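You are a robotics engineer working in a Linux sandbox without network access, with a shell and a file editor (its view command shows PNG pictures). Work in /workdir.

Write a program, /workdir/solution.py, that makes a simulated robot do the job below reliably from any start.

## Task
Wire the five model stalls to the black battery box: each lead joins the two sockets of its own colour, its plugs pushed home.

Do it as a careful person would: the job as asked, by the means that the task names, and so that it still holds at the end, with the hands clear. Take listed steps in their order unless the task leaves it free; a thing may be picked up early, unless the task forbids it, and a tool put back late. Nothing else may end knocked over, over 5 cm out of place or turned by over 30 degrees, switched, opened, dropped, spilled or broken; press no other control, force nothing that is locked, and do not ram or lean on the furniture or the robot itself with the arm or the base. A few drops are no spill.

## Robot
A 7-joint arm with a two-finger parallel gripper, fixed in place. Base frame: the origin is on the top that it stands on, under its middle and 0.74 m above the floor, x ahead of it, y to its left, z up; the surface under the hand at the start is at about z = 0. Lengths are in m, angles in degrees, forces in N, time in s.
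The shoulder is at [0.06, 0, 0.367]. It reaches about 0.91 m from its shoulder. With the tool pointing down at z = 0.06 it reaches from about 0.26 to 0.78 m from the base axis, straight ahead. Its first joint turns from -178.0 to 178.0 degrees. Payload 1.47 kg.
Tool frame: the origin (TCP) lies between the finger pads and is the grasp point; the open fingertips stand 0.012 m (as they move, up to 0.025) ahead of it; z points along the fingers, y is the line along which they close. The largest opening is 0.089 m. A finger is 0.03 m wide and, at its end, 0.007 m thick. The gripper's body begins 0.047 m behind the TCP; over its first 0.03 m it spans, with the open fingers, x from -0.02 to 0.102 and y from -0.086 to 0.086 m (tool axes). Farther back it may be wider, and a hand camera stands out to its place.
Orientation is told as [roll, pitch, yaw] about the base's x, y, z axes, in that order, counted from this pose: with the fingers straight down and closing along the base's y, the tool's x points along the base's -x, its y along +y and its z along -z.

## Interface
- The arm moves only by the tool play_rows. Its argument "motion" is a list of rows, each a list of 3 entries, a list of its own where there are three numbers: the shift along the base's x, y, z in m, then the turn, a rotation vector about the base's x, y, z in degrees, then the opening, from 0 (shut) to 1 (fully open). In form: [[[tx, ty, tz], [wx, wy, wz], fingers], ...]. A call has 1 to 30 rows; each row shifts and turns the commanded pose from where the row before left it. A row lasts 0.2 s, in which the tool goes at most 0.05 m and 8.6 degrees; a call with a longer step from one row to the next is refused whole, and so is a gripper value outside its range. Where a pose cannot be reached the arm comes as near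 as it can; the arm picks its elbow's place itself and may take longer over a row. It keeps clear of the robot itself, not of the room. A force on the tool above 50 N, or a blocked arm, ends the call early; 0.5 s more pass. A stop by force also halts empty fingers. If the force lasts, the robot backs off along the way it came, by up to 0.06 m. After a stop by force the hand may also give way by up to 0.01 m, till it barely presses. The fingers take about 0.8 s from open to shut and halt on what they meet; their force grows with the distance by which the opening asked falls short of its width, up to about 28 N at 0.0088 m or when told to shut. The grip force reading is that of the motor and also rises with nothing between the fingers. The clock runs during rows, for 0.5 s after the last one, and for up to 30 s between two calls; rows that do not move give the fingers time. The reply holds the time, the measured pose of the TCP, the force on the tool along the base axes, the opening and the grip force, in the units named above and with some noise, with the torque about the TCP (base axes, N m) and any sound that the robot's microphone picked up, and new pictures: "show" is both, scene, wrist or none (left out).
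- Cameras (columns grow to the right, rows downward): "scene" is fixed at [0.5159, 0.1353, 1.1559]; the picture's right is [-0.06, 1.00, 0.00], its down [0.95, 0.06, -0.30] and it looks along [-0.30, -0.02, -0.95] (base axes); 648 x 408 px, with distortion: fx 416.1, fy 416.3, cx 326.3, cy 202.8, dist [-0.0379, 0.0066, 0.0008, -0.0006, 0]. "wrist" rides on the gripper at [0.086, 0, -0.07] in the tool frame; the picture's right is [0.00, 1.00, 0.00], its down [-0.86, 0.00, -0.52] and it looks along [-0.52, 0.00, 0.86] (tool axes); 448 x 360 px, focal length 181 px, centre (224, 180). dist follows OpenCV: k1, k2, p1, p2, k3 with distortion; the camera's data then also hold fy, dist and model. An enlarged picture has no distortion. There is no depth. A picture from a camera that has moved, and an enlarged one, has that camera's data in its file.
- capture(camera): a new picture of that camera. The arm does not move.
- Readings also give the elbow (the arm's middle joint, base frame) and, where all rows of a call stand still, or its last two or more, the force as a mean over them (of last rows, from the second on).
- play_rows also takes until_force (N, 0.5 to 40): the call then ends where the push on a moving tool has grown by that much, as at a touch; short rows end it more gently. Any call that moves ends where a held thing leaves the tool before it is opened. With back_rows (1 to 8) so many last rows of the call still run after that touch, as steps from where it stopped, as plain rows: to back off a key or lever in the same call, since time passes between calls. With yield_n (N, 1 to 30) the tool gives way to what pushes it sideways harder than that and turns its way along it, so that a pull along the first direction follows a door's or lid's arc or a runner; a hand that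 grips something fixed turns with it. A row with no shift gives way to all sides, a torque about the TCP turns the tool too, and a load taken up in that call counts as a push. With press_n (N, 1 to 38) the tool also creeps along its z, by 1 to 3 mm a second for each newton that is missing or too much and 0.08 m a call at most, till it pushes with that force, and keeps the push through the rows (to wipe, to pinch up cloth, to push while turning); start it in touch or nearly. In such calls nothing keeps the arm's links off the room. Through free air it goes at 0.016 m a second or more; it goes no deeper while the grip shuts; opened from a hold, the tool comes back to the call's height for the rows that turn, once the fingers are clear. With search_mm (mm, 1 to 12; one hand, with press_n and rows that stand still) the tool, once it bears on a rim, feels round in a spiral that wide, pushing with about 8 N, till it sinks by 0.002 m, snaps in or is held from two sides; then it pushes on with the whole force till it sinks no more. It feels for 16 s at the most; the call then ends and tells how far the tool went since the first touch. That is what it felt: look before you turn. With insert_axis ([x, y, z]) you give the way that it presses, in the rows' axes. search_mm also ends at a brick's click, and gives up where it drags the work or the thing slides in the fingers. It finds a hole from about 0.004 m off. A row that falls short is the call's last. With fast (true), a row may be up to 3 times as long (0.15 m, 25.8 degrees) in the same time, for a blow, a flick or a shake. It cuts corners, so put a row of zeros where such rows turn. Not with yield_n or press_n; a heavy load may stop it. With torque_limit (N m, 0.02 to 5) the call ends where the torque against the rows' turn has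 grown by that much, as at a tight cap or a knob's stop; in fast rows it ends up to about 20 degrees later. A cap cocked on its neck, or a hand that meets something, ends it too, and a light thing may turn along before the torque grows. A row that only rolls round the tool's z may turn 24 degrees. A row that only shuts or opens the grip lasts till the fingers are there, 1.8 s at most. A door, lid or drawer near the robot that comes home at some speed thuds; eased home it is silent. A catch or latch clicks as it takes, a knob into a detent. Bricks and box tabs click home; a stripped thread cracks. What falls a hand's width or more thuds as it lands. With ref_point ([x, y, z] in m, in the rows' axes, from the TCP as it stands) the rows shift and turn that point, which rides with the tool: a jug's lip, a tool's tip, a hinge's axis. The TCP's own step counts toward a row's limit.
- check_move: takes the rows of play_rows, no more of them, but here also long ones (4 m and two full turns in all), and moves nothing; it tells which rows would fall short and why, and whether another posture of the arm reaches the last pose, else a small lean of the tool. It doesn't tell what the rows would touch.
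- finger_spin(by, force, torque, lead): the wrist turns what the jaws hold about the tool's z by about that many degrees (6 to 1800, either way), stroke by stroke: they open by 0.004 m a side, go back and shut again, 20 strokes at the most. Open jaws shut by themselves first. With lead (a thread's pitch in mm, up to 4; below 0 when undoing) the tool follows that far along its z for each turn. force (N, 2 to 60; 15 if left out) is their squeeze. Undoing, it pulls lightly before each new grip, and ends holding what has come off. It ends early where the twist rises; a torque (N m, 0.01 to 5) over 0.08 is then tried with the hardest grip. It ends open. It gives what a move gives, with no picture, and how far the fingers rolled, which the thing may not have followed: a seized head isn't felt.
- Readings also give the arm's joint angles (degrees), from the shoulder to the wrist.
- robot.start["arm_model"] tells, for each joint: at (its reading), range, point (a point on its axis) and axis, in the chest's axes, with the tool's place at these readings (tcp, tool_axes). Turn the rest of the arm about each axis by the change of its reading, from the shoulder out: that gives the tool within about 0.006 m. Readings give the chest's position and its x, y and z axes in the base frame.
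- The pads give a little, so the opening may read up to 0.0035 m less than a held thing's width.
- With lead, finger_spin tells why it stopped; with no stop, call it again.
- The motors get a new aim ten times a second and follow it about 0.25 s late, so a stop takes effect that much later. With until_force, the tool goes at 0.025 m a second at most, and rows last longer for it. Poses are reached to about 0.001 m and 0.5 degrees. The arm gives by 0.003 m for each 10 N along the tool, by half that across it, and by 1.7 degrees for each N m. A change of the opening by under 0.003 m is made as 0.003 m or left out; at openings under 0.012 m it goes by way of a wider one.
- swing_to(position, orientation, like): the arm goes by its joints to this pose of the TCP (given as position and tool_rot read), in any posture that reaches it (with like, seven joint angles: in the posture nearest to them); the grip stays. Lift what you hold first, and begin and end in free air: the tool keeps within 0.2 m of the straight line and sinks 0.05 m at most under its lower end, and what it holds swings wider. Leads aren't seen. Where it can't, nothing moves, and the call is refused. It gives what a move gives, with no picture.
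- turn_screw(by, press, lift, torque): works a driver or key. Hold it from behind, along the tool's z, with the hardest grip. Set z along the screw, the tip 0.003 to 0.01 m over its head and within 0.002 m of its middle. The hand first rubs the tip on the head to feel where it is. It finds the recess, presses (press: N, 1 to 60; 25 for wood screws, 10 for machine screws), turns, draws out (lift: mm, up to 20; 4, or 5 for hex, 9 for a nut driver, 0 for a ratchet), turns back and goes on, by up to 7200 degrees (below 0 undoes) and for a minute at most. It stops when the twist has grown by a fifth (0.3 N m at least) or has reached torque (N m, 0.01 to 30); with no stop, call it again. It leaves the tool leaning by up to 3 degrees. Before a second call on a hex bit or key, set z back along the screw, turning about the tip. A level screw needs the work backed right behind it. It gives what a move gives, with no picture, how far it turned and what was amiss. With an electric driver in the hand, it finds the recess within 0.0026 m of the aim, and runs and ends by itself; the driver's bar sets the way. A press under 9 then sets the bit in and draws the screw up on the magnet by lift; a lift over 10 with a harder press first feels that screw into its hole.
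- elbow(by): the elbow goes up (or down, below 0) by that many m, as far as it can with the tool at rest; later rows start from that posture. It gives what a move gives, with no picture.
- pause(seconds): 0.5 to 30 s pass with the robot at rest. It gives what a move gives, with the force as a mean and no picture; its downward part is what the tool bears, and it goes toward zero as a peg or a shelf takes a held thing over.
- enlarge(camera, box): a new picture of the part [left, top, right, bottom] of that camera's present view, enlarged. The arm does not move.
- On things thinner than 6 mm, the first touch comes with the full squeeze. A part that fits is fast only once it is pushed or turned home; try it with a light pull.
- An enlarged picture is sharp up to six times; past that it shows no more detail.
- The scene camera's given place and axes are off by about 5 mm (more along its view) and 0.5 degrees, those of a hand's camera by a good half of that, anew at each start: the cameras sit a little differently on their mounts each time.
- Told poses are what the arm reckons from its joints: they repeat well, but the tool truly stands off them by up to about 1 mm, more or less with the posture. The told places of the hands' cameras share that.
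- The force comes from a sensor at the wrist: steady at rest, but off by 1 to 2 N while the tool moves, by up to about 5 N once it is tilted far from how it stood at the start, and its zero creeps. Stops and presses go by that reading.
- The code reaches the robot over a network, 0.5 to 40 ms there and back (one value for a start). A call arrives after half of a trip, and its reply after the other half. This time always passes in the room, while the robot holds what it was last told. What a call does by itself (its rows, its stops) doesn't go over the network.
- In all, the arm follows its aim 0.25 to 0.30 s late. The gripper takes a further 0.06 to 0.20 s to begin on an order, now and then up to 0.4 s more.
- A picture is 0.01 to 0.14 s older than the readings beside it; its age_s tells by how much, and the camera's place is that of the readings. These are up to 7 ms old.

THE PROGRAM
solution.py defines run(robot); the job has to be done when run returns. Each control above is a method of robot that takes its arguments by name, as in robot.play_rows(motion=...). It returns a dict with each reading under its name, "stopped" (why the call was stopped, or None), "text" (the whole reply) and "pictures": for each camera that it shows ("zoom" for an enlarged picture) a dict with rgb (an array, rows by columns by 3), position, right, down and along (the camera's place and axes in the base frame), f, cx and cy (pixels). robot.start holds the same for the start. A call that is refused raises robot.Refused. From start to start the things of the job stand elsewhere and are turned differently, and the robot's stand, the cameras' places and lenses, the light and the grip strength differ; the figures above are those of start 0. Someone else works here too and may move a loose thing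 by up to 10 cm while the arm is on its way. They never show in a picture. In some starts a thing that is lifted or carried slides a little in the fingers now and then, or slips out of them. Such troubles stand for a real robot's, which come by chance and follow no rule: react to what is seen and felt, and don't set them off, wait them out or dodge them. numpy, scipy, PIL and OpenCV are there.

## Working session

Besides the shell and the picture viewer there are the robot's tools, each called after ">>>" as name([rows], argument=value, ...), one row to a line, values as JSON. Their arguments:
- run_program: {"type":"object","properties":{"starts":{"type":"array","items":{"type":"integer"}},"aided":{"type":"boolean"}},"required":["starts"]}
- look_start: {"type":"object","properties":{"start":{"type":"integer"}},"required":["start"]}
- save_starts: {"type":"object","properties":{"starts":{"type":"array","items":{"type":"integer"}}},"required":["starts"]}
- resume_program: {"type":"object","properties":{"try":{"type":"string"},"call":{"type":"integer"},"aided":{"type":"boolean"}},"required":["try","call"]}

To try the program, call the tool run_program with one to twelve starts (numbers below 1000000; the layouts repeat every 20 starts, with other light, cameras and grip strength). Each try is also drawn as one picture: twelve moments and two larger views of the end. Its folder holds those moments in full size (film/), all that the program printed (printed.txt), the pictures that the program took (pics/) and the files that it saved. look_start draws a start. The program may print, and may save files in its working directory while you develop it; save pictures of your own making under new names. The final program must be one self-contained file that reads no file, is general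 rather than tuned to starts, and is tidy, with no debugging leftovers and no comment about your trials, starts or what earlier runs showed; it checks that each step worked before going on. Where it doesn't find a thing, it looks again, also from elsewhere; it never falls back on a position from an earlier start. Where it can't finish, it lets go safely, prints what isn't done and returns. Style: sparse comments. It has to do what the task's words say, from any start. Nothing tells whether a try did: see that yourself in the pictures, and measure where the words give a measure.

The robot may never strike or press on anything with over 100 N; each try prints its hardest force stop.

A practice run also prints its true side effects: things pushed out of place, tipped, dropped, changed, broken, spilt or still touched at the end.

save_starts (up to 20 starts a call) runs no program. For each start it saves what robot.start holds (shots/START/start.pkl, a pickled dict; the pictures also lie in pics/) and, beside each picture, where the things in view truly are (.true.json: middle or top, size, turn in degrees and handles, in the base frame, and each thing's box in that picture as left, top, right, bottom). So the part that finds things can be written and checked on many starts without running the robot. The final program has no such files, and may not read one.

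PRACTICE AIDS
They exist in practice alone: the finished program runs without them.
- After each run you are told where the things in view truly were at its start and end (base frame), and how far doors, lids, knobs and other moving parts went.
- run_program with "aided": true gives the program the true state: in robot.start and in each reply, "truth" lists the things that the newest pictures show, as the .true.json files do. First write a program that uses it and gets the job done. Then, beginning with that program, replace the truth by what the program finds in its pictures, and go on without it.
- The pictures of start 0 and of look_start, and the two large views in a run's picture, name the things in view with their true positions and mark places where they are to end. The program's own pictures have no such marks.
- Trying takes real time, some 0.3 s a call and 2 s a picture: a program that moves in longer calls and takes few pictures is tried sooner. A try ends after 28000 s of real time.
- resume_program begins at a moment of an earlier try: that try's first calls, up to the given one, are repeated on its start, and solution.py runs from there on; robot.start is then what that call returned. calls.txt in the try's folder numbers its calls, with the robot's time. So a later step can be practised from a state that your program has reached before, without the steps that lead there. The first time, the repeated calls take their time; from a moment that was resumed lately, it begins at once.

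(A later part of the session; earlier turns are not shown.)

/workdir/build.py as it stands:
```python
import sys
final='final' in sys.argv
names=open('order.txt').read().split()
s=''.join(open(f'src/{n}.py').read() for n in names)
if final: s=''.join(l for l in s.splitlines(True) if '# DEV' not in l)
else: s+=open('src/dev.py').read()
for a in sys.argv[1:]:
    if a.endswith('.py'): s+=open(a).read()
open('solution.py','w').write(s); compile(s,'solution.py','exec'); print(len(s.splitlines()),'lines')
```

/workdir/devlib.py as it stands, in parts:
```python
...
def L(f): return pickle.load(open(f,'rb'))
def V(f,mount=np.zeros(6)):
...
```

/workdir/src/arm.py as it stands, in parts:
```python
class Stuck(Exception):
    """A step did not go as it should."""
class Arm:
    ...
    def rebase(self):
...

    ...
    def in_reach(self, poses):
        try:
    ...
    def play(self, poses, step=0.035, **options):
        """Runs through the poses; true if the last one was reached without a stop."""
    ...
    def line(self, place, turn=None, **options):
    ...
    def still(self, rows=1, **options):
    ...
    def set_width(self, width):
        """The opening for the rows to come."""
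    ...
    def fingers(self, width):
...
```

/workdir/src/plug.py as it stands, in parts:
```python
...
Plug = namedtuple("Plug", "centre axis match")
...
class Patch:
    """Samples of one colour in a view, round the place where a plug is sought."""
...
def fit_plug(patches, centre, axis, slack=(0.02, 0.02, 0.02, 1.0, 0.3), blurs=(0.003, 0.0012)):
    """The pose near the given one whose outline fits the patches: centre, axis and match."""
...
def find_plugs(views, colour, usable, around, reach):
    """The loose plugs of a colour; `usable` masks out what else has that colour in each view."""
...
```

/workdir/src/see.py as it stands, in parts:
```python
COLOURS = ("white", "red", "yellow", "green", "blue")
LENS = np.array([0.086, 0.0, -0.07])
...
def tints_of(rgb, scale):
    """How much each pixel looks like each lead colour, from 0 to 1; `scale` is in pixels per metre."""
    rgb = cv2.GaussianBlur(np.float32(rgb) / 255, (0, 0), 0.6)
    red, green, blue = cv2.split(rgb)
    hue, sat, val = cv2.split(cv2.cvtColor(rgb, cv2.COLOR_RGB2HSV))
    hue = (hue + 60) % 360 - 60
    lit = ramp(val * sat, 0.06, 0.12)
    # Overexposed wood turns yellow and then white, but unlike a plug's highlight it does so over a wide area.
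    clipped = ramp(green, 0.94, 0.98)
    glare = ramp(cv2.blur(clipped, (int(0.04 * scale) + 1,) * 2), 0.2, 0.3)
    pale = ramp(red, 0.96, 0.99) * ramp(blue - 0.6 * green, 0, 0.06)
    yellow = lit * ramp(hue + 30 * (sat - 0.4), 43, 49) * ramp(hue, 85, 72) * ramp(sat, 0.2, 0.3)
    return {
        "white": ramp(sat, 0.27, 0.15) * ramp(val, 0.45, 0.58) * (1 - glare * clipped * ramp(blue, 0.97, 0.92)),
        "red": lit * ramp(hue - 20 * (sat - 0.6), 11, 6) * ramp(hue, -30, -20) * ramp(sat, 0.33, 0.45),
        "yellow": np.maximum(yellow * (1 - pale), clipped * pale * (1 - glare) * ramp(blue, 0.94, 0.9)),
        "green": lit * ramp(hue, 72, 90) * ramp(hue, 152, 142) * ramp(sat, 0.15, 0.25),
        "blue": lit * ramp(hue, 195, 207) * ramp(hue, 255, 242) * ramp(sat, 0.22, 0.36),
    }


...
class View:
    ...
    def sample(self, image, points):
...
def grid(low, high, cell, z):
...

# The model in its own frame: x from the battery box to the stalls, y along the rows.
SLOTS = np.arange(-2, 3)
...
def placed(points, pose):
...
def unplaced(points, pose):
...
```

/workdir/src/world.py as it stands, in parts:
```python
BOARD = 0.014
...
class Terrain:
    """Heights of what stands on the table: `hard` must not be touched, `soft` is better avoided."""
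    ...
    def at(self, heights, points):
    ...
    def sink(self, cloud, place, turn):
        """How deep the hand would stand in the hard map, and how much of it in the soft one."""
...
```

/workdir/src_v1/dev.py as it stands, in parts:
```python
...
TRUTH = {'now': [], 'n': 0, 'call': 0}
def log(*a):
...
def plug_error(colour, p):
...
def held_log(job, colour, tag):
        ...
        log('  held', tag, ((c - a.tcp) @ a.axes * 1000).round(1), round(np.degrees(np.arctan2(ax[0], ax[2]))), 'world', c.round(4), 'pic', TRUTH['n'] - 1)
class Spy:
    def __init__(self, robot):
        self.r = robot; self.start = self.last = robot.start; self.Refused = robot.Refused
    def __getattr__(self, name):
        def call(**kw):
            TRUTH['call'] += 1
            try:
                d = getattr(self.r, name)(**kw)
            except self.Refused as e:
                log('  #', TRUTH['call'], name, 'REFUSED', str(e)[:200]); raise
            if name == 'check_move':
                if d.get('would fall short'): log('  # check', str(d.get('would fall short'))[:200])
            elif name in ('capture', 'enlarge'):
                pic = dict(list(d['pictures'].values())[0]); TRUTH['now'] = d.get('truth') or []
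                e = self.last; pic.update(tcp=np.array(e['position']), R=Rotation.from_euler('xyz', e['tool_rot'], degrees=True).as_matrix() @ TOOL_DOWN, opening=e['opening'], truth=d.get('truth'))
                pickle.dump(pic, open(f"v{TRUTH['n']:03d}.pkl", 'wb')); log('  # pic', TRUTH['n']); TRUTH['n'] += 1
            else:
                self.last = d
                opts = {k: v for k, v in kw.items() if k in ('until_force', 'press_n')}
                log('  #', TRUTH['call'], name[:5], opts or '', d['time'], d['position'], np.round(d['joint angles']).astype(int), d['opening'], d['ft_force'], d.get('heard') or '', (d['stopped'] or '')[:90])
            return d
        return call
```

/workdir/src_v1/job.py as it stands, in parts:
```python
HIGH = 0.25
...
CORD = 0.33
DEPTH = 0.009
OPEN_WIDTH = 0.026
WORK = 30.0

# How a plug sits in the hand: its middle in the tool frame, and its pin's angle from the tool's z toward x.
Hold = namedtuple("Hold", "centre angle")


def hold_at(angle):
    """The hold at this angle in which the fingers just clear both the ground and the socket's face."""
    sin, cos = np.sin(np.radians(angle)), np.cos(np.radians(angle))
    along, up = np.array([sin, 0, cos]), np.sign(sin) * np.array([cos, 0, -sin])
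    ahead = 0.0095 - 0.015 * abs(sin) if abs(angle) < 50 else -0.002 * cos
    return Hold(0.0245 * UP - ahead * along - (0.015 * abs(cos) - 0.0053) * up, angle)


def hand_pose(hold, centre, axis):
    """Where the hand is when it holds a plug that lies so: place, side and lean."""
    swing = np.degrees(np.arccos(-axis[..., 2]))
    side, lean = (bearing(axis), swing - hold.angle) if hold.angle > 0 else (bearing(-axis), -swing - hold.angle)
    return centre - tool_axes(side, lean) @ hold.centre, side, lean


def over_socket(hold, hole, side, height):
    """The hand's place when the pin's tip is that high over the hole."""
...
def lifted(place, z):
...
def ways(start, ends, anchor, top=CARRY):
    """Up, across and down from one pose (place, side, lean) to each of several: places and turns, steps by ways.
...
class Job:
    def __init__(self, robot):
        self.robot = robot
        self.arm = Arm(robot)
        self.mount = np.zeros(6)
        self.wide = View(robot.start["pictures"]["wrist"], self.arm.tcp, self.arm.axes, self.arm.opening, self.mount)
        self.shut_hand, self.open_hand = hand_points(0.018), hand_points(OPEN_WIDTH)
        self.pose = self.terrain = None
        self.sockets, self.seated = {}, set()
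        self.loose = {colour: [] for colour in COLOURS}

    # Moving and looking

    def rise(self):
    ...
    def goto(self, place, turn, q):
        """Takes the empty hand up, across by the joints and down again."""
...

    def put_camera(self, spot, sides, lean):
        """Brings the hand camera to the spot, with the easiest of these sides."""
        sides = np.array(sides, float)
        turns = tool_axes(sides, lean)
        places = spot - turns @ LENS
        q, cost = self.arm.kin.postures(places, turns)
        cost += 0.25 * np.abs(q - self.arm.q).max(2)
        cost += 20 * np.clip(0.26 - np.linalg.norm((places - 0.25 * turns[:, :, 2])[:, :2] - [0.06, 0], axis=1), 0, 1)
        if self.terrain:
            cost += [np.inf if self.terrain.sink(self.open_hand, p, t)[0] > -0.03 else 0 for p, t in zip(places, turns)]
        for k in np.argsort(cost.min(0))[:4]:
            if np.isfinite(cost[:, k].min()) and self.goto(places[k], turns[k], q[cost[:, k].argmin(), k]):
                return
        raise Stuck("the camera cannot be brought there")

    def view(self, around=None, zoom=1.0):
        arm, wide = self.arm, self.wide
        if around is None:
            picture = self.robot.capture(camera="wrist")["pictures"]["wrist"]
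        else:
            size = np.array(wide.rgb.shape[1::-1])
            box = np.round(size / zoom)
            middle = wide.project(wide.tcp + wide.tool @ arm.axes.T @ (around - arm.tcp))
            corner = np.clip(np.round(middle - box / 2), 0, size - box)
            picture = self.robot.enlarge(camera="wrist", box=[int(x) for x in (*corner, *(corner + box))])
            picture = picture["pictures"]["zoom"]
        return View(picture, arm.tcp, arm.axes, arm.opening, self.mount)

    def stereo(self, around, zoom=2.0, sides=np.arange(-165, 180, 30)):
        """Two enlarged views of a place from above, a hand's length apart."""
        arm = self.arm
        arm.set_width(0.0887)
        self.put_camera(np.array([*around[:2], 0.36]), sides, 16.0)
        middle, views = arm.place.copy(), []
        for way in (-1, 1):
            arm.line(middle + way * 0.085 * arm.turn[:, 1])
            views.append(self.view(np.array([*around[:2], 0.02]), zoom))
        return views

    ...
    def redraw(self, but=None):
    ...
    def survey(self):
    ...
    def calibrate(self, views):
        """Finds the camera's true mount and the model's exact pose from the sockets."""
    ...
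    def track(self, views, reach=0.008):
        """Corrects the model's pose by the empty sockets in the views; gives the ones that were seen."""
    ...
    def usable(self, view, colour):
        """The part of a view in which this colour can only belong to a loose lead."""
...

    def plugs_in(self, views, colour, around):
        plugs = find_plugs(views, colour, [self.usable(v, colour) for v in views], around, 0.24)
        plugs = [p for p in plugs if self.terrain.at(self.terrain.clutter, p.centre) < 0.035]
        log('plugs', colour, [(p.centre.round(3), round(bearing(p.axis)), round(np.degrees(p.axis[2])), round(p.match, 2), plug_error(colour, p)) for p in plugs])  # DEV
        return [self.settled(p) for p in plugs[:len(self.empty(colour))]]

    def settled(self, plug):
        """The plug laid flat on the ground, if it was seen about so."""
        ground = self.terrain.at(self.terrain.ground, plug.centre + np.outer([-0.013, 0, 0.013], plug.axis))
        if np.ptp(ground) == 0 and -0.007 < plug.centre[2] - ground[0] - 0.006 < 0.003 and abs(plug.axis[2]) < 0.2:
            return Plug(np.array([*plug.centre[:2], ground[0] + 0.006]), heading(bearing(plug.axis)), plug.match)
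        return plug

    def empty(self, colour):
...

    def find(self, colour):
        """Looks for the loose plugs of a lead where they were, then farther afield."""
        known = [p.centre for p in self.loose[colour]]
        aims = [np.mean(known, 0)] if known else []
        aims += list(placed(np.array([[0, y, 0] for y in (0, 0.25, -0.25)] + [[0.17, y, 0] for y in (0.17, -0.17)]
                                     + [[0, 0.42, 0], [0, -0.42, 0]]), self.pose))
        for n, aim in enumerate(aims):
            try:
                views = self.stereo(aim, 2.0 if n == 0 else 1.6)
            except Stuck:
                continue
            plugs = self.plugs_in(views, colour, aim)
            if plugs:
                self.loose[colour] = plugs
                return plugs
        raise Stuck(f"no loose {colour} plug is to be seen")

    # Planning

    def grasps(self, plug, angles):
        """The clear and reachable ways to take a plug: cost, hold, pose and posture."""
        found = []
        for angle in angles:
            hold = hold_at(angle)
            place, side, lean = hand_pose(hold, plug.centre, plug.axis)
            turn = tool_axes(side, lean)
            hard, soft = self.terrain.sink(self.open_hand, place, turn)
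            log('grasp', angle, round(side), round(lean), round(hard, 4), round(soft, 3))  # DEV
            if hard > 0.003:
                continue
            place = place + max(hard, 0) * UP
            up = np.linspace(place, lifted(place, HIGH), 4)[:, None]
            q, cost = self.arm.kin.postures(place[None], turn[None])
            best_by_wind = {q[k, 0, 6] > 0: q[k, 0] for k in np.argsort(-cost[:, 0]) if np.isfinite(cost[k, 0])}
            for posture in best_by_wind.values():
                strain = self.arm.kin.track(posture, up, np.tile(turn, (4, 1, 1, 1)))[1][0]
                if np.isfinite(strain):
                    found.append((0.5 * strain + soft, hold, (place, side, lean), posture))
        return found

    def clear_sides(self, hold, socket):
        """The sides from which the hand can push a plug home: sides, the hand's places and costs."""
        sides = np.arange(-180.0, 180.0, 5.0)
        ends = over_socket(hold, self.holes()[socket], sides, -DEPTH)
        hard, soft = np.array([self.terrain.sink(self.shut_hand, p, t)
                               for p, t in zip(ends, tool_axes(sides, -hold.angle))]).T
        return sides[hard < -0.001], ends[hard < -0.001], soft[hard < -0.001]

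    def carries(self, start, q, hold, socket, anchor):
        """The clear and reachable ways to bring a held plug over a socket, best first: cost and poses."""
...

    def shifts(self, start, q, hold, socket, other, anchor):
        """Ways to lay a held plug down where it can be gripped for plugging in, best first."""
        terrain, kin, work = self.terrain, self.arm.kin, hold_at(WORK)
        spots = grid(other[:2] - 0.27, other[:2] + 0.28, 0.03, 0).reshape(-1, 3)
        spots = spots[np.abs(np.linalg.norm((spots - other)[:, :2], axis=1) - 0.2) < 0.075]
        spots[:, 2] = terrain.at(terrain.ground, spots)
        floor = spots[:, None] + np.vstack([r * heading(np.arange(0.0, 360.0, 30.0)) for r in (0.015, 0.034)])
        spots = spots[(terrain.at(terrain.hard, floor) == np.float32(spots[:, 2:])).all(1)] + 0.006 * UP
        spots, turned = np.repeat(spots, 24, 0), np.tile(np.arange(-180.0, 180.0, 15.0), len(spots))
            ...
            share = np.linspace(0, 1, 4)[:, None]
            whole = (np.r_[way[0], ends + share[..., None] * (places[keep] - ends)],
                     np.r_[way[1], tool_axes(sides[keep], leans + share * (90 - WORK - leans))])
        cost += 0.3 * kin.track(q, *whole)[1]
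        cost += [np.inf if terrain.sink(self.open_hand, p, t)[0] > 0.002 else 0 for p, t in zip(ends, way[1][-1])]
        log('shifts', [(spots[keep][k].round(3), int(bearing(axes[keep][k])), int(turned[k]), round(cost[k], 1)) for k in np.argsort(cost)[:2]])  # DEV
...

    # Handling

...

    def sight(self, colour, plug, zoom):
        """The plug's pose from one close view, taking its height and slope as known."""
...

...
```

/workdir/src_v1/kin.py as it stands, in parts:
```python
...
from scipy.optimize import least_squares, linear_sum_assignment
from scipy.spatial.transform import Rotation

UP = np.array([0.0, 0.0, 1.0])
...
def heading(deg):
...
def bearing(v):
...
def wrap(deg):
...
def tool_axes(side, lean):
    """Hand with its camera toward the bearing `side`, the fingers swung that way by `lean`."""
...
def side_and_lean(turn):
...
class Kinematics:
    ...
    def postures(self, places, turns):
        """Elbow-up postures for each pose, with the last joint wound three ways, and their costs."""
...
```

View /workdir/v/a.png

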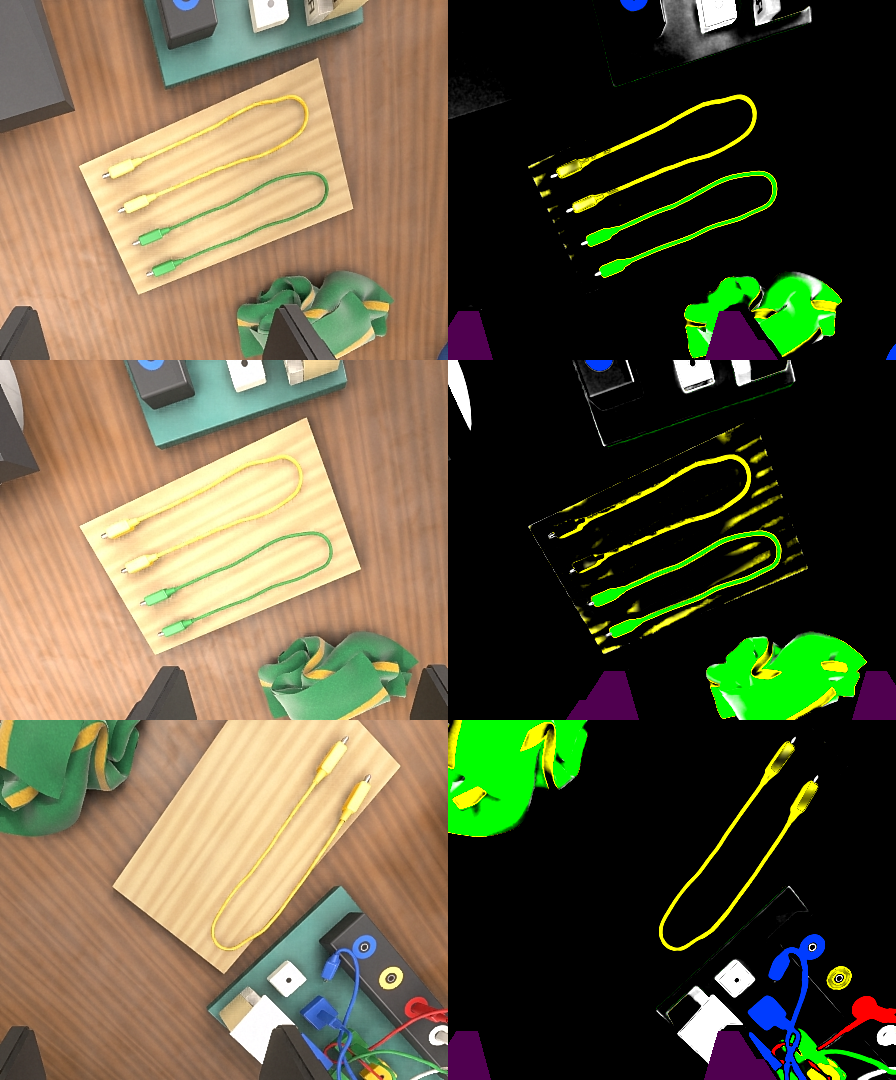

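```bash
cd /workdir && python3 - <<'E'
def sub(f,a,b):
    s=open(f).read(); assert a in s,(f,a); open(f,'w').write(s.replace(a,b,1))
def between(f,a,b,new):
    s=open(f).read(); i=s.index(a); j=s.index(b,i) if b else len(s); open(f,'w').write(s[:i]+new+s[j:])
sub('src/see.py','(int(0.04 * scale) + 1,) * 2), 0.2, 0.3)','(int(0.07 * scale) + 1,) * 2), 0.18, 0.28)')
J='src/job.py'
sub(J,'DEPTH = 0.009','DEPTH = 0.01')
sub(J,'WORK = 30.0\n','WORK = 30.0\nDIRECT = (30.0, 36.0, 42.0, 48.0, 54.0)\nFROM_ABOVE = (75.0, 60.0, 90.0, 110.0, -90.0, -70.0, -110.0)\n')
between(J,'def hold_at','def hand_pose','''def hold_at(angle, ahead=None):
    """The hold in which the fingers just clear the ground, their ends that far ahead of the plug's middle.

    Left to itself it is the deepest hold in which they also clear the socket's face.
    """
    sin, cos = np.sin(np.radians(angle)), np.cos(np.radians(angle))
    along, up = np.array([sin, 0, cos]), np.sign(sin) * np.array([cos, 0, -sin])
    if ahead is None:
        ahead = 0.0095 - 0.015 * abs(sin)
    return Hold(0.0245 * UP - ahead * along - (0.015 * abs(cos) - 0.0053) * up, angle)


''')
between(J,'    def put_camera','    def view','''    def put_camera(self, spot, sides, lean, offset=0.0):
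        """Brings the hand camera `offset` from the spot, toward the easiest of these sides."""
        sides = np.array(sides, float)
        turns = tool_axes(sides, lean)
        places = spot + offset * heading(sides) - turns @ LENS
        q, cost = self.arm.kin.postures(places, turns)
        cost += 0.25 * np.abs(q - self.arm.q).max(2)
        cost += 20 * np.clip(0.26 - np.linalg.norm((places - 0.25 * turns[:, :, 2])[:, :2] - [0.06, 0], axis=1), 0, 1)
        if self.terrain:
            cost += [np.inf if self.terrain.sink(self.open_hand, p, t)[0] > -0.03 else 0 for p, t in zip(places, turns)]
        for k in np.argsort(cost.min(0))[:4]:
            if np.isfinite(cost[:, k].min()) and self.goto(places[k], turns[k], q[cost[:, k].argmin(), k]):
                return
        raise Stuck("the camera cannot be brought there")

''')
between(J,'    def stereo','    # The model','''    def stereo(self, around, zoom, afresh=False):
        """Two enlarged views of a place, a hand's length apart: aslant, or `afresh` from above and another side."""
        arm = self.arm
        arm.set_width(0.0887)
        if afresh:
            sides = side_and_lean(arm.turn)[0] + np.array([-120, -90, -60, 60, 90, 120])
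            self.put_camera(np.array([*around[:2], 0.36]), sides, 16.0, 0.02)
        else:
            self.put_camera(np.array([*around[:2], 0.34]), np.arange(-165, 180, 30), 0.0, 0.12)
        middle, views = arm.place.copy(), []
        for way in (-1, 1):
            arm.line(middle + way * 0.08 * arm.turn[:, 1])
            views.append(self.view(np.array([*around[:2], 0.02]), zoom))
        return views

''')
sub(J,'''        self.loose = {colour: [] for colour in COLOURS}
''','''        self.loose = {colour: [] for colour in COLOURS}
        self.cords, self.expected = {}, {}
''')
between(J,'    def find(self','    # Planning','''    def find(self, colour):
        """Looks for the loose plugs of a lead where they should be, then farther afield."""
        aims = [self.expected[colour]] * 2 if colour in self.expected else []
        aims += list(placed(np.array([[0, y, 0] for y in (0, 0.25, -0.25)] + [[0.17, y, 0] for y in (0.17, -0.17)]
                                     + [[0, 0.42, 0], [0, -0.42, 0]]), self.pose))
        for n, aim in enumerate(aims):
            try:
                views = self.stereo(aim, 2.0 if n == 0 else 1.6, afresh=n > 0)
            except Stuck:
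                continue
            if self.plugs_in(views, colour, aim):
                return self.loose[colour]
        raise Stuck(f"no loose {colour} plug is to be seen")

''')
between(J,'    def plugs_in','    def settled','''    def plugs_in(self, views, colour, around):
        """Notes where the views show a lead's loose plugs and its cord."""
        plugs = find_plugs(views, colour, [self.usable(v, colour) for v in views], around, 0.24)
        plugs = [p for p in plugs if self.terrain.at(self.terrain.clutter, p.centre) < 0.035]
        log('plugs', colour, [(p.centre.round(3), round(bearing(p.axis)), round(np.degrees(p.axis[2])), round(p.match, 2), plug_error(colour, p)) for p in plugs])  # DEV
        if plugs:
            self.loose[colour] = [self.settled(p) for p in plugs[:len(self.empty(colour))]]
            self.expected[colour] = middle = np.mean([p.centre for p in self.loose[colour]], 0)
            points = grid(middle[:2] - 0.22, middle[:2] + 0.22, 0.002, BOARD + 0.002)
            self.cords[colour] = points[np.min([v.sample(v.tints[colour], points) for v in views], 0) > 0.5]
        return bool(plugs)

''')
between(J,'    def grasps','    def clear_sides','''    def grasps(self, plug, hold):
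        """The clear and reachable ways to take a plug so: cost, pose and posture."""
        place, side, lean = hand_pose(hold, plug.centre, plug.axis)
        turn = tool_axes(side, lean)
        hard, soft = self.terrain.sink(self.open_hand, place, turn)
        log('grasp', hold.angle, round(side), round(lean), round(hard, 4), round(soft, 3))  # DEV
        if hard > 0.003:
            return []
        place = place + max(hard, 0) * UP
        up = np.linspace(place, lifted(place, HIGH), 4)[:, None]
        q, cost = self.arm.kin.postures(place[None], turn[None])
        best_by_wind = {q[k, 0, 6] > 0: q[k, 0] for k in np.argsort(-cost[:, 0]) if np.isfinite(cost[k, 0])}
        found = []
        for posture in best_by_wind.values():
            strain = self.arm.kin.track(posture, up, np.tile(turn, (4, 1, 1, 1)))[1][0]
            if np.isfinite(strain):
                found.append((0.5 * strain + soft + 400 * max(hard, 0), (place, side, lean), posture))
        return sorted(found, key=lambda grasp: grasp[0])

''')
between(J,'    def shifts','    # Handling','''    def free_spots(self, colour, other):
        """Places on bare ground, about as far from the lead's other end as leaves its cord at ease."""
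        terrain = self.terrain
        spots = grid(other[:2] - 0.3, other[:2] + 0.31, 0.025, 0).reshape(-1, 3)
        spots = spots[np.abs(np.linalg.norm((spots - other)[:, :2], axis=1) - 0.235) < 0.06]
        spots[:, 2] = terrain.at(terrain.ground, spots)
        floor = spots[:, None] + np.vstack([r * heading(np.arange(0.0, 360.0, 30.0)) for r in (0.014, 0.028)])
        spots = spots[(terrain.at(terrain.hard, floor) == np.float32(spots[:, 2:])).all(1)]
        for c, cord in self.cords.items():
            if c != colour and len(self.empty(c)) and len(cord):
                spots = spots[cKDTree(cord[:, :2]).query(spots[:, :2])[0] > 0.022]
        return spots + 0.006 * UP

    def shifts(self, colour, hold, work, socket, other):
        """Ways to lay the held plug down where it can be gripped in the hold `work`, best first."""
        terrain, kin, start = self.terrain, self.arm.kin, self.here()
        spots = self.free_spots(colour, other)
        bend = np.tile(np.arange(-75.0, 76.0, 15.0), len(spots))
        spots = np.repeat(spots, 11, 0)
        axes = heading(bearing(spots - other) + bend)
        places, sides, leans = hand_pose(work, spots, axes)
        turns = tool_axes(sides, leans)
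        hard, soft = np.reshape([terrain.sink(self.open_hand[::5], p, t) for p, t in zip(places, turns)], (-1, 2)).T
        turned = wrap(bearing(np.sign(hold.angle) * axes) - start[1])
        slack = np.clip(0.25 - np.linalg.norm((spots - other)[:, :2], axis=1), 0, 1)
        cost = (10 * soft + 2 * np.linalg.norm(spots - start[0], axis=1) + (turned / 200) ** 2 + (bend / 50) ** 2
                + (slack / 0.05) ** 2)
        keep = [k for k in np.argsort(cost) if hard[k] < 0.0005][:300]
        ready_sides, ready, ready_cost = self.clear_sides(work, socket)
        if not keep or not len(ready):
            return []
        ready_q, strain = kin.postures(ready, tool_axes(ready_sides, -work.angle))
        laid_q, laid_strain = kin.postures(places[keep], turns[keep])
        wind = np.degrees(laid_q[..., 6, None] - ready_q[..., 6].ravel())
        onward = (0.5 * (strain + 2 * ready_cost).ravel() + (wind / 150) ** 2).min(2)
        cost[keep] += (0.5 * laid_strain + onward).min(0)
        keep = np.tile(sorted(keep, key=lambda k: cost[k])[:40], 2)
        cost, turned = cost[keep], turned[keep]
        turned[len(keep) // 2:] -= np.copysign(360, turned[len(keep) // 2:])
        cost[len(keep) // 2:] += 2
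        ends, _, leans = hand_pose(hold, spots[keep], axes[keep])
        way = whole = ways(start, (ends, start[1] + turned, leans), self.anchor(colour))
        if hold.angle > 0:
            share = np.linspace(0, 1, 4)[:, None]
            whole = (np.r_[way[0], ends + share[..., None] * (places[keep] - ends)],
                     np.r_[way[1], tool_axes(sides[keep], leans + share * (90 - work.angle - leans))])
        cost += 0.3 * kin.track(self.arm.q, *whole)[1]
        cost += [np.inf if terrain.sink(self.open_hand, p, t)[0] > 0.002 else 0 for p, t in zip(ends, way[1][-1])]
        log('shifts', work.angle, [(spots[keep][k].round(3), int(bearing(axes[keep][k])), int(bend[keep][k]), int(turned[k]), round(cost[k], 1)) for k in np.argsort(cost)[:1]])  # DEV
        return [(cost[k], list(zip(way[0][:, k], way[1][:, k]))) for k in np.argsort(cost) if np.isfinite(cost[k])]

    def direct_plan(self, plug, socket, anchor, most):
        """The cheapest grasp, up to that cost, from which the plug goes straight to the socket."""
        best = None
        for angle in DIRECT:
            hold, extra = hold_at(angle), (angle - WORK) / 15
            for cost, pose, q in self.grasps(plug, hold) if extra + 1 < most else []:
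                if cost + extra + 1 < most:
                    for more, _ in self.carries(pose, q, hold, socket, anchor)[:1]:
                        if cost + extra + more < most:
                            best, most = (hold, pose, q), cost + extra + more
        log('direct', most)  # DEV
        return best

    def shifting_plan(self, plug):
        """The cheapest grasp from above."""
        plans = []
        for angle in FROM_ABOVE:
            extra = abs(angle - 75) / 60
            if not plans or min(plan[0] for plan in plans) > extra + 0.5:
                holds = [hold_at(angle, ahead) for ahead in (0.009, 0.0, -0.009)]
                plans += [(cost + extra + n, hold, pose, q) for n, hold in enumerate(holds)
                          for cost, pose, q in self.grasps(plug, hold)]
        return min(plans, key=lambda plan: plan[0])[1:] if plans else None

''')
between(J,'    def sight(self',None,'''    def sight(self, colour, plug, zoom=2.5, rise=0.0005):
        """The plug's pose from one close view, its slope taken as known and its height as known to `rise`."""
        view = self.view(plug.centre, zoom)
        patch = Patch(view, view.tints[colour], self.usable(view, colour), plug.centre)
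        seen = fit_plug([patch], plug.centre, plug.axis, (0.02, 0.02, rise, 1.0, 0.01), (0.006, 0.003, 0.0012))
        log('sight', ((seen.centre - plug.centre) * 1000).round(1), round(wrap(bearing(seen.axis) - bearing(plug.axis))), round(seen.match, 2), plug_error(colour, seen))  # DEV
        if seen.match < 0.4:
            raise Stuck(f"the {colour} plug is no longer where it was seen")
        return seen

    def close_on(self, plug, hold, over):
        """Comes down on a plug from that height, feels for the ground and shuts; gives the hold it got."""
        arm = self.arm
        place, side, lean = hand_pose(hold, plug.centre, plug.axis)
        turn = tool_axes(side, lean)
        hard = self.terrain.sink(self.open_hand, place, turn)[0]
        if hard > 0.004:
            raise Stuck("there is no room round the plug")
        low = place + max(hard, 0) * UP
        if not arm.play([(low + z * UP, turn) for z in sorted({over, min(over, 0.007)})[::-1]], step=0.015):
            raise Stuck("the hand was stopped over the plug")
        touched = not arm.line(low - 0.003 * UP, step=0.002, until_force=3)
        arm.line(arm.place + 0.0008 * UP if touched else low)
        log('touch', touched, ((arm.tcp - place) * 1000).round(1))  # DEV
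        if not 0.0095 < arm.fingers(0.0) < 0.0135:
            raise Stuck("the fingers missed the plug")
        short = arm.tcp[2] - place[2]
        return hold._replace(centre=hold.centre - short * turn[2]) if short > 0.002 else hold

    def pick(self, colour, plug, hold, pose, q):
        self.arm.set_width(OPEN_WIDTH)
        if not self.goto(pose[0] + 0.06 * UP, tool_axes(*pose[1:]), q):
            raise Stuck(f"the hand cannot be brought over the {colour} plug")
        return self.close_on(self.sight(colour, plug), hold, 0.03)

    def regrip(self, colour, hold, work):
        """Sets the plug down and, with the fingers kept close beside it, tilts the hand to the hold `work`."""
        arm = self.arm
        axis = heading(side_and_lean(arm.turn)[0])
        plug = Plug(arm.place + arm.turn @ hold.centre, axis * np.sign(hold.angle), 1.0)
        plug.centre[2] = self.terrain.at(self.terrain.ground, plug.centre) + 0.006
        self.expected[colour] = plug.centre
        if not arm.line(arm.place - 0.014 * UP, step=0.002, until_force=2.5):
            arm.line(arm.place + 0.0005 * UP)
        if hold.angle < 0:
            raise Stuck(f"the {colour} plug was laid down to be taken the other way round")
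        arm.fingers(0.0132)
        poses = [hand_pose(hold_at(a, 0.015 * np.sin(np.radians(a)) - 0.002), plug.centre + 0.001 * UP, axis)
                 for a in np.linspace(min(hold.angle, 90), work.angle, 6)]
        if not arm.play([(place, tool_axes(side, lean)) for place, side, lean in poses]):
            raise Stuck("the hand was stopped as it tilted")
        held_log(self, colour, 'tilted')  # DEV
        seen = self.sight(colour, plug, 3.0, 0.02)
        shift = seen.centre - plug.centre
        if abs(wrap(bearing(seen.axis) - bearing(axis))) > 17 or np.linalg.norm(shift) > 0.013:
            raise Stuck(f"the {colour} plug sprang away")
        seen = self.sight(colour, plug, 3.0)
        arm.set_width(0.0165)
        return self.close_on(plug._replace(centre=plug.centre + (seen.centre - plug.centre) @ axis * axis), work, 0.002)

    def let_go(self):
        self.arm.fingers(0.02)
        self.rise()

    def run_way(self, colour, options, short):
        """Follows the best way that is in the arm's reach, ending that much above its end."""
        arm = self.arm
        for k in sorted({*range(4), *range(4, 24, 3)}):
            if k < len(options) and arm.in_reach(options[k][1]):
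                *poses, (place, turn) = options[k][1]
                done = arm.play(poses + [(place + short * UP, turn)] if short else poses)
                if arm.opening < 0.009:
                    self.expected[colour] = arm.tcp * [1, 1, 0]
                    raise Stuck(f"the {colour} plug slipped out of the fingers")
                if not done:
                    raise Stuck("the arm was stopped on its way")
                return True
        return False

    def push_home(self, touch):
        """Feels the pin into the hole and pushes till the plug has snapped in and goes no farther."""
        arm = self.arm
        arm.heard = ""
        arm.line(touch - 0.006 * UP, step=0.002, until_force=6)
        log('contact', ((arm.tcp - touch) * 1000).round(1), arm.heard)  # DEV
        if arm.tcp[2] > touch[2] - 0.0025:
            reply = arm.still(10, press_n=10, search_mm=5, insert_axis=[0, 0, -1])
            arm.rebase()
            log('search', ((arm.tcp - touch) * 1000).round(1), arm.heard, str(reply["stopped"])[:90])  # DEV
        force = 16
        while force < 40:
            before, snapped = arm.tcp[2], "snap" in arm.heard
            arm.line(np.array([*arm.place[:2], touch[2] - 0.014 - force / 4000]), step=0.001, until_force=force)
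            arm.rebase()
            log('push', force, ((arm.tcp - touch) * 1000).round(1), arm.heard)  # DEV
            if snapped and before - arm.tcp[2] < 0.0007:
                return True
            force += 2 if "snap" in arm.heard else 10
        return "snap" in arm.heard

    def plug_in(self, colour, hold, socket):
        """From high over the socket; true if the plug is home, else the hand is up again with it."""
        arm = self.arm
        sights = self.track([self.view(self.holes()[socket], 1.6)])
        held_log(self, colour, 'high')  # DEV
        side = side_and_lean(arm.turn)[0]
        if not arm.line(over_socket(hold, self.holes()[socket], side, 0.05)):
            raise Stuck("the hand was stopped over the socket")
        self.track([self.view(self.holes()[socket], 1.6)])
        touch = over_socket(hold, self.holes()[socket], side, 0.0)
        if not arm.play([(touch + 0.02 * UP, arm.turn), (touch + 0.007 * UP, arm.turn)], step=0.015):
            raise Stuck("the hand was stopped over the socket")
        held_log(self, colour, 'prepush')  # DEV
        home = self.push_home(touch)
        held_log(self, colour, 'pushed')  # DEV
        if not home:
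            arm.line(touch + 0.03 * UP, step=0.004)
        return home

    def step(self, colour, tries):
        """Takes one loose plug of a lead to its socket."""
        plugs = sorted(self.find(colour), key=lambda p: np.linalg.norm(p.centre[:2] - self.pose[:2]))
        plug, holes, anchor = plugs[0], self.holes(), self.anchor(colour)
        other = anchor if anchor is not None else plugs[1].centre if plugs[1:] else plug.centre - 0.1 * plug.axis
        # The first plug lies well for any socket, so it goes to the one that is hemmed in more.
        socket = min(self.empty(colour), key=lambda k: 0.1 * (abs(SLOTS[k % 5]) == 2) + 0.1 * np.linalg.norm(holes[k] - other))
        self.redraw(but=plug)
        plan = self.direct_plan(plug, socket, anchor, 7.0 + 4 * tries)
        ready = plan is not None
        plan = plan or self.shifting_plan(plug)
        if plan is None:
            raise Stuck(f"the {colour} plug lies out of the fingers' reach")
        log('plan', socket, ready, plan[0].angle, np.degrees(plan[2]).round())  # DEV
        hold = self.pick(colour, plug, *plan)
        held_log(self, colour, 'gripped')  # DEV
        for _ in range(3):
            if ready and self.run_way(colour, self.carries(self.here(), self.arm.q, hold, socket, anchor), 0):
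                if self.plug_in(colour, hold, socket):
                    self.seated.add(socket)
                    self.loose[colour] = []
                    away = other - holes[socket]
                    self.expected[colour] = holes[socket] + away * min(1, 0.25 / np.linalg.norm(away))
                    return
                print(f"the {colour} plug did not go home")
            options = []
            for work in map(hold_at, (WORK, 42.0)):
                if not options or options[0][0] > 5:
                    more = self.shifts(colour, hold, work, socket, other)
                    if more and (not options or more[0][0] + 1 < options[0][0]):
                        options, chosen = more, work
            if not self.run_way(colour, options, 0.01):
                break
            ready, hold = True, self.regrip(colour, hold, chosen)
            held_log(self, colour, 'regripped')  # DEV
        raise Stuck(f"the arm finds no way with the {colour} plug")

    def order(self):
        """Board by board, the lead nearest to the model first, so that none is dragged over another."""
        across = {c: unplaced(self.expected[c], self.pose)[1] if c in self.expected else 1.0 for c in COLOURS}
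        crowd = {c: sum(y * across[c] > 0 for y in across.values()) for c in COLOURS}
        return sorted(COLOURS, key=lambda c: (crowd[c], abs(across[c])))

    def work(self):
        self.calibrate(self.survey())
        for board in sorted(self.terrain.boards, key=lambda b: -b[:, 1].mean()):
            middle = np.array([*board.mean(0), 0.0])
            for afresh in (False, True):
                views = self.stereo(middle, 1.6, afresh)
                for colour in COLOURS:
                    if len(self.loose[colour]) < 2:
                        self.plugs_in(views, colour, middle)
                here = [c for c in self.expected if np.linalg.norm(self.expected[c] - middle) < 0.2]
                if len(here) >= round(cv2.contourArea(np.float32(board)) / 0.025):
                    break
        for colour in self.order():
            tries = 0
            while self.empty(colour) and tries < 4:
                log('=====', colour, self.arm.state['time'])  # DEV
                try:
                    self.step(colour, tries)
                except Stuck as trouble:
                    tries += 1
                    print(trouble)
                    log('STUCK', trouble)  # DEV
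                self.let_go()


def run(robot):
    robot = Spy(robot)  # DEV
    job = Job(robot)
    job.work()
    job.stereo(np.array([*job.pose[:2], 0]), 1.8)  # DEV
    final_log(job)  # DEV
    print("seated", len(job.seated))
''')
sub('src/kin.py','from scipy.spatial.transform','from scipy.spatial import cKDTree\nfrom scipy.spatial.transform')
sub('src/dev.py','class Spy','''def final_log(job):
    T = [t for t in TRUTH['now'] if t['name'].endswith(' plug')]
    out = []
    for c in COLOURS:
        for k in job.sockets[c]:
            h = job.holes()[k]; d = [np.array(t['centre']) - h for t in T if t['name'].startswith(c)]
            d = min(d, key=lambda x: np.linalg.norm(x[:2])) if d else None
            out.append(f"{c}{k}:" + ('?' if d is None else f"{(d[2] - 0.014) * 1000:.0f}" if np.linalg.norm(d[:2]) < 0.005 else 'OUT'))
    log('FINAL', *out, 'cpu', round(time.process_time()))
class Spy''')
E
python3 build.py; cat > t12.py <<'E'
import devlib
from devlib import *
devlib.log=lambda *a: print(*a) if a[0] in('shifts','direct') else None
class R:
    start=L('shots/4/start.pkl')
r='runs/011_start4/'; vs=[V(r+f'v00{k}.pkl') for k in range(4)]
J=Job(R); J.pose=np.array([0.3325,0.0483,0.0172]); J.terrain=T=Terrain(vs,J.pose)
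J.sockets={'white': (3, 5), 'red': (2, 9), 'yellow': (1, 8), 'green': (4, 7), 'blue': (0, 6)}
cases=[('yellow',(0.209,-0.171,0.022),-106,{1},8),('green',(0.302,-0.158,0.02),-103,{1,8,7},4),('white',(0.216,0.284,0.02),124,{1,8,7,4,3},5),
 ('red',(0.231,0.25,0.02),118,{1,8,7,4,3,5,2},9),('blue',(0.319,0.282,0.02),111,{1,8,7,4,3,5,9,2,6},0)]
for c,p,b,seated,s in cases:
    J.seated=seated; J.redraw(); plug=Plug(np.array(p),heading(float(b)),1); an=J.anchor(c)
    t=time.time(); d=J.direct_plan(plug,s,an,7); print(c,d and d[0].angle,time.time()-t)
    t=time.time(); hold,pose,q=J.shifting_plan(plug); print(hold,time.time()-t)
    J.arm.place,J.arm.turn,J.arm.q=pose[0],tool_axes(*pose[1:]),q
    for w in (30.,42.):
        t=time.time(); J.shifts(c,hold,hold_at(w),s,an); print(time.time()-t)
E
python3 t12.py
```

```text
1268 lines
direct 7
yellow None 0.06508088111877441
Hold(centre=array([-0.0085,  0.    ,  0.0274]), angle=110.0) 0.4094846248626709
shifts 30.0 [(array([ 0.163, -0.23 ,  0.02 ]), -143, -30, -37, np.float64(3.6))]
0.298403263092041
shifts 42.0 [(array([ 0.163, -0.23 ,  0.02 ]), -143, -30, -37, np.float64(4.0))]
0.30095481872558594
direct 3.2935489043222343
green 42.0 0.19217157363891602
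Hold(centre=array([-0.0085,  0.    ,  0.0274]), angle=110.0) 0.18414020538330078
shifts 30.0 [(array([ 0.267, -0.227,  0.02 ]), -135, -30, -32, np.float64(2.6))]
0.2773151397705078
shifts 42.0 [(array([ 0.317, -0.227,  0.02 ]), -125, -30, -22, np.float64(2.3))]
0.29862189292907715
direct 4.587199236159639
white 42.0 0.27108263969421387
Hold(centre=array([-0.0083,  0.    ,  0.0208]), angle=75.0) 0.04192948341369629
shifts 30.0 [(array([0.212, 0.374, 0.02 ]), 130, 30, 6, np.float64(3.1))]
0.28934454917907715
shifts 42.0 [(array([0.212, 0.374, 0.02 ]), 130, 30, 6, np.float64(2.7))]
0.288013219833374
direct 4.413745506798488
red 54.0 0.0644080638885498
Hold(centre=array([-0.0083,  0.    ,  0.0208]), angle=75.0) 0.1458902359008789
shifts 30.0 [(array([0.213, 0.322, 0.02 ]), 130, 30, 12, np.float64(2.7))]
0.23812103271484375
shifts 42.0 [(array([0.263, 0.322, 0.02 ]), 119, 30, 1, np.float64(2.5))]
0.2969350814819336
direct 5.193412287875784
blue 54.0 0.0769951343536377
Hold(centre=array([-0.0083,  0.    ,  0.0208]), angle=75.0) 0.04262375831604004
shifts 30.0 [(array([ 0.169, -0.191,  0.02 ]), 180, -45, 69, np.float64(5.0))]
0.3033945560455322
shifts 42.0 [(array([ 0.369, -0.266,  0.02 ]), -114, -30, -225, np.float64(5.8))]
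0.3186063766479492
```

```bash
cd /workdir && python3 - <<'E'
def sub(f,a,b):
    s=open(f).read(); assert a in s,(f,a); open(f,'w').write(s.replace(a,b,1))
sub('src/job.py','''holds = [hold_at(angle, ahead) for ahead in (0.009, 0.0, -0.009)]''','''aheads = (0.009, 0.0, -0.009) if abs(angle) == 90 else (np.copysign(0.009, 90 - abs(angle)), 0.0)
                holds = [hold_at(angle, ahead) for ahead in aheads]''')
E
python3 build.py; cat > rep.py <<'E'
import sys,glob,re
for d in sorted(glob.glob(f'runs/{sys.argv[1]}_*'),key=lambda d:int(d.split('start')[1])):
    L=open(d+'/log.txt').read().splitlines(); out=[]
    for l in L:
        if l.startswith('====='): out.append('|'+l.split()[1][0].upper())
        elif l.startswith('plan '): w=l.split(); out.append(('d' if w[2]=='True' else 's')+w[3].split('.')[0])
        elif l.startswith('search'): out.append('~')
        elif 'held regripped' in l: out.append('rg')
        elif l.startswith('STUCK'): out.append('!'+' '.join(l.split()[-3:]))
        elif l.startswith('NOTE'): out.append('<'+l[5:]+'>')
        elif 'passed its limit' in l and l.startswith('  #'): out.append('FORCE'+re.search(r'at (\d+) N',l).group(1))
        elif l.startswith('FINAL'): out.append('\n     '+l)
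    print(d[5:],' '.join(out))
E
```

```text
1269 lines
```

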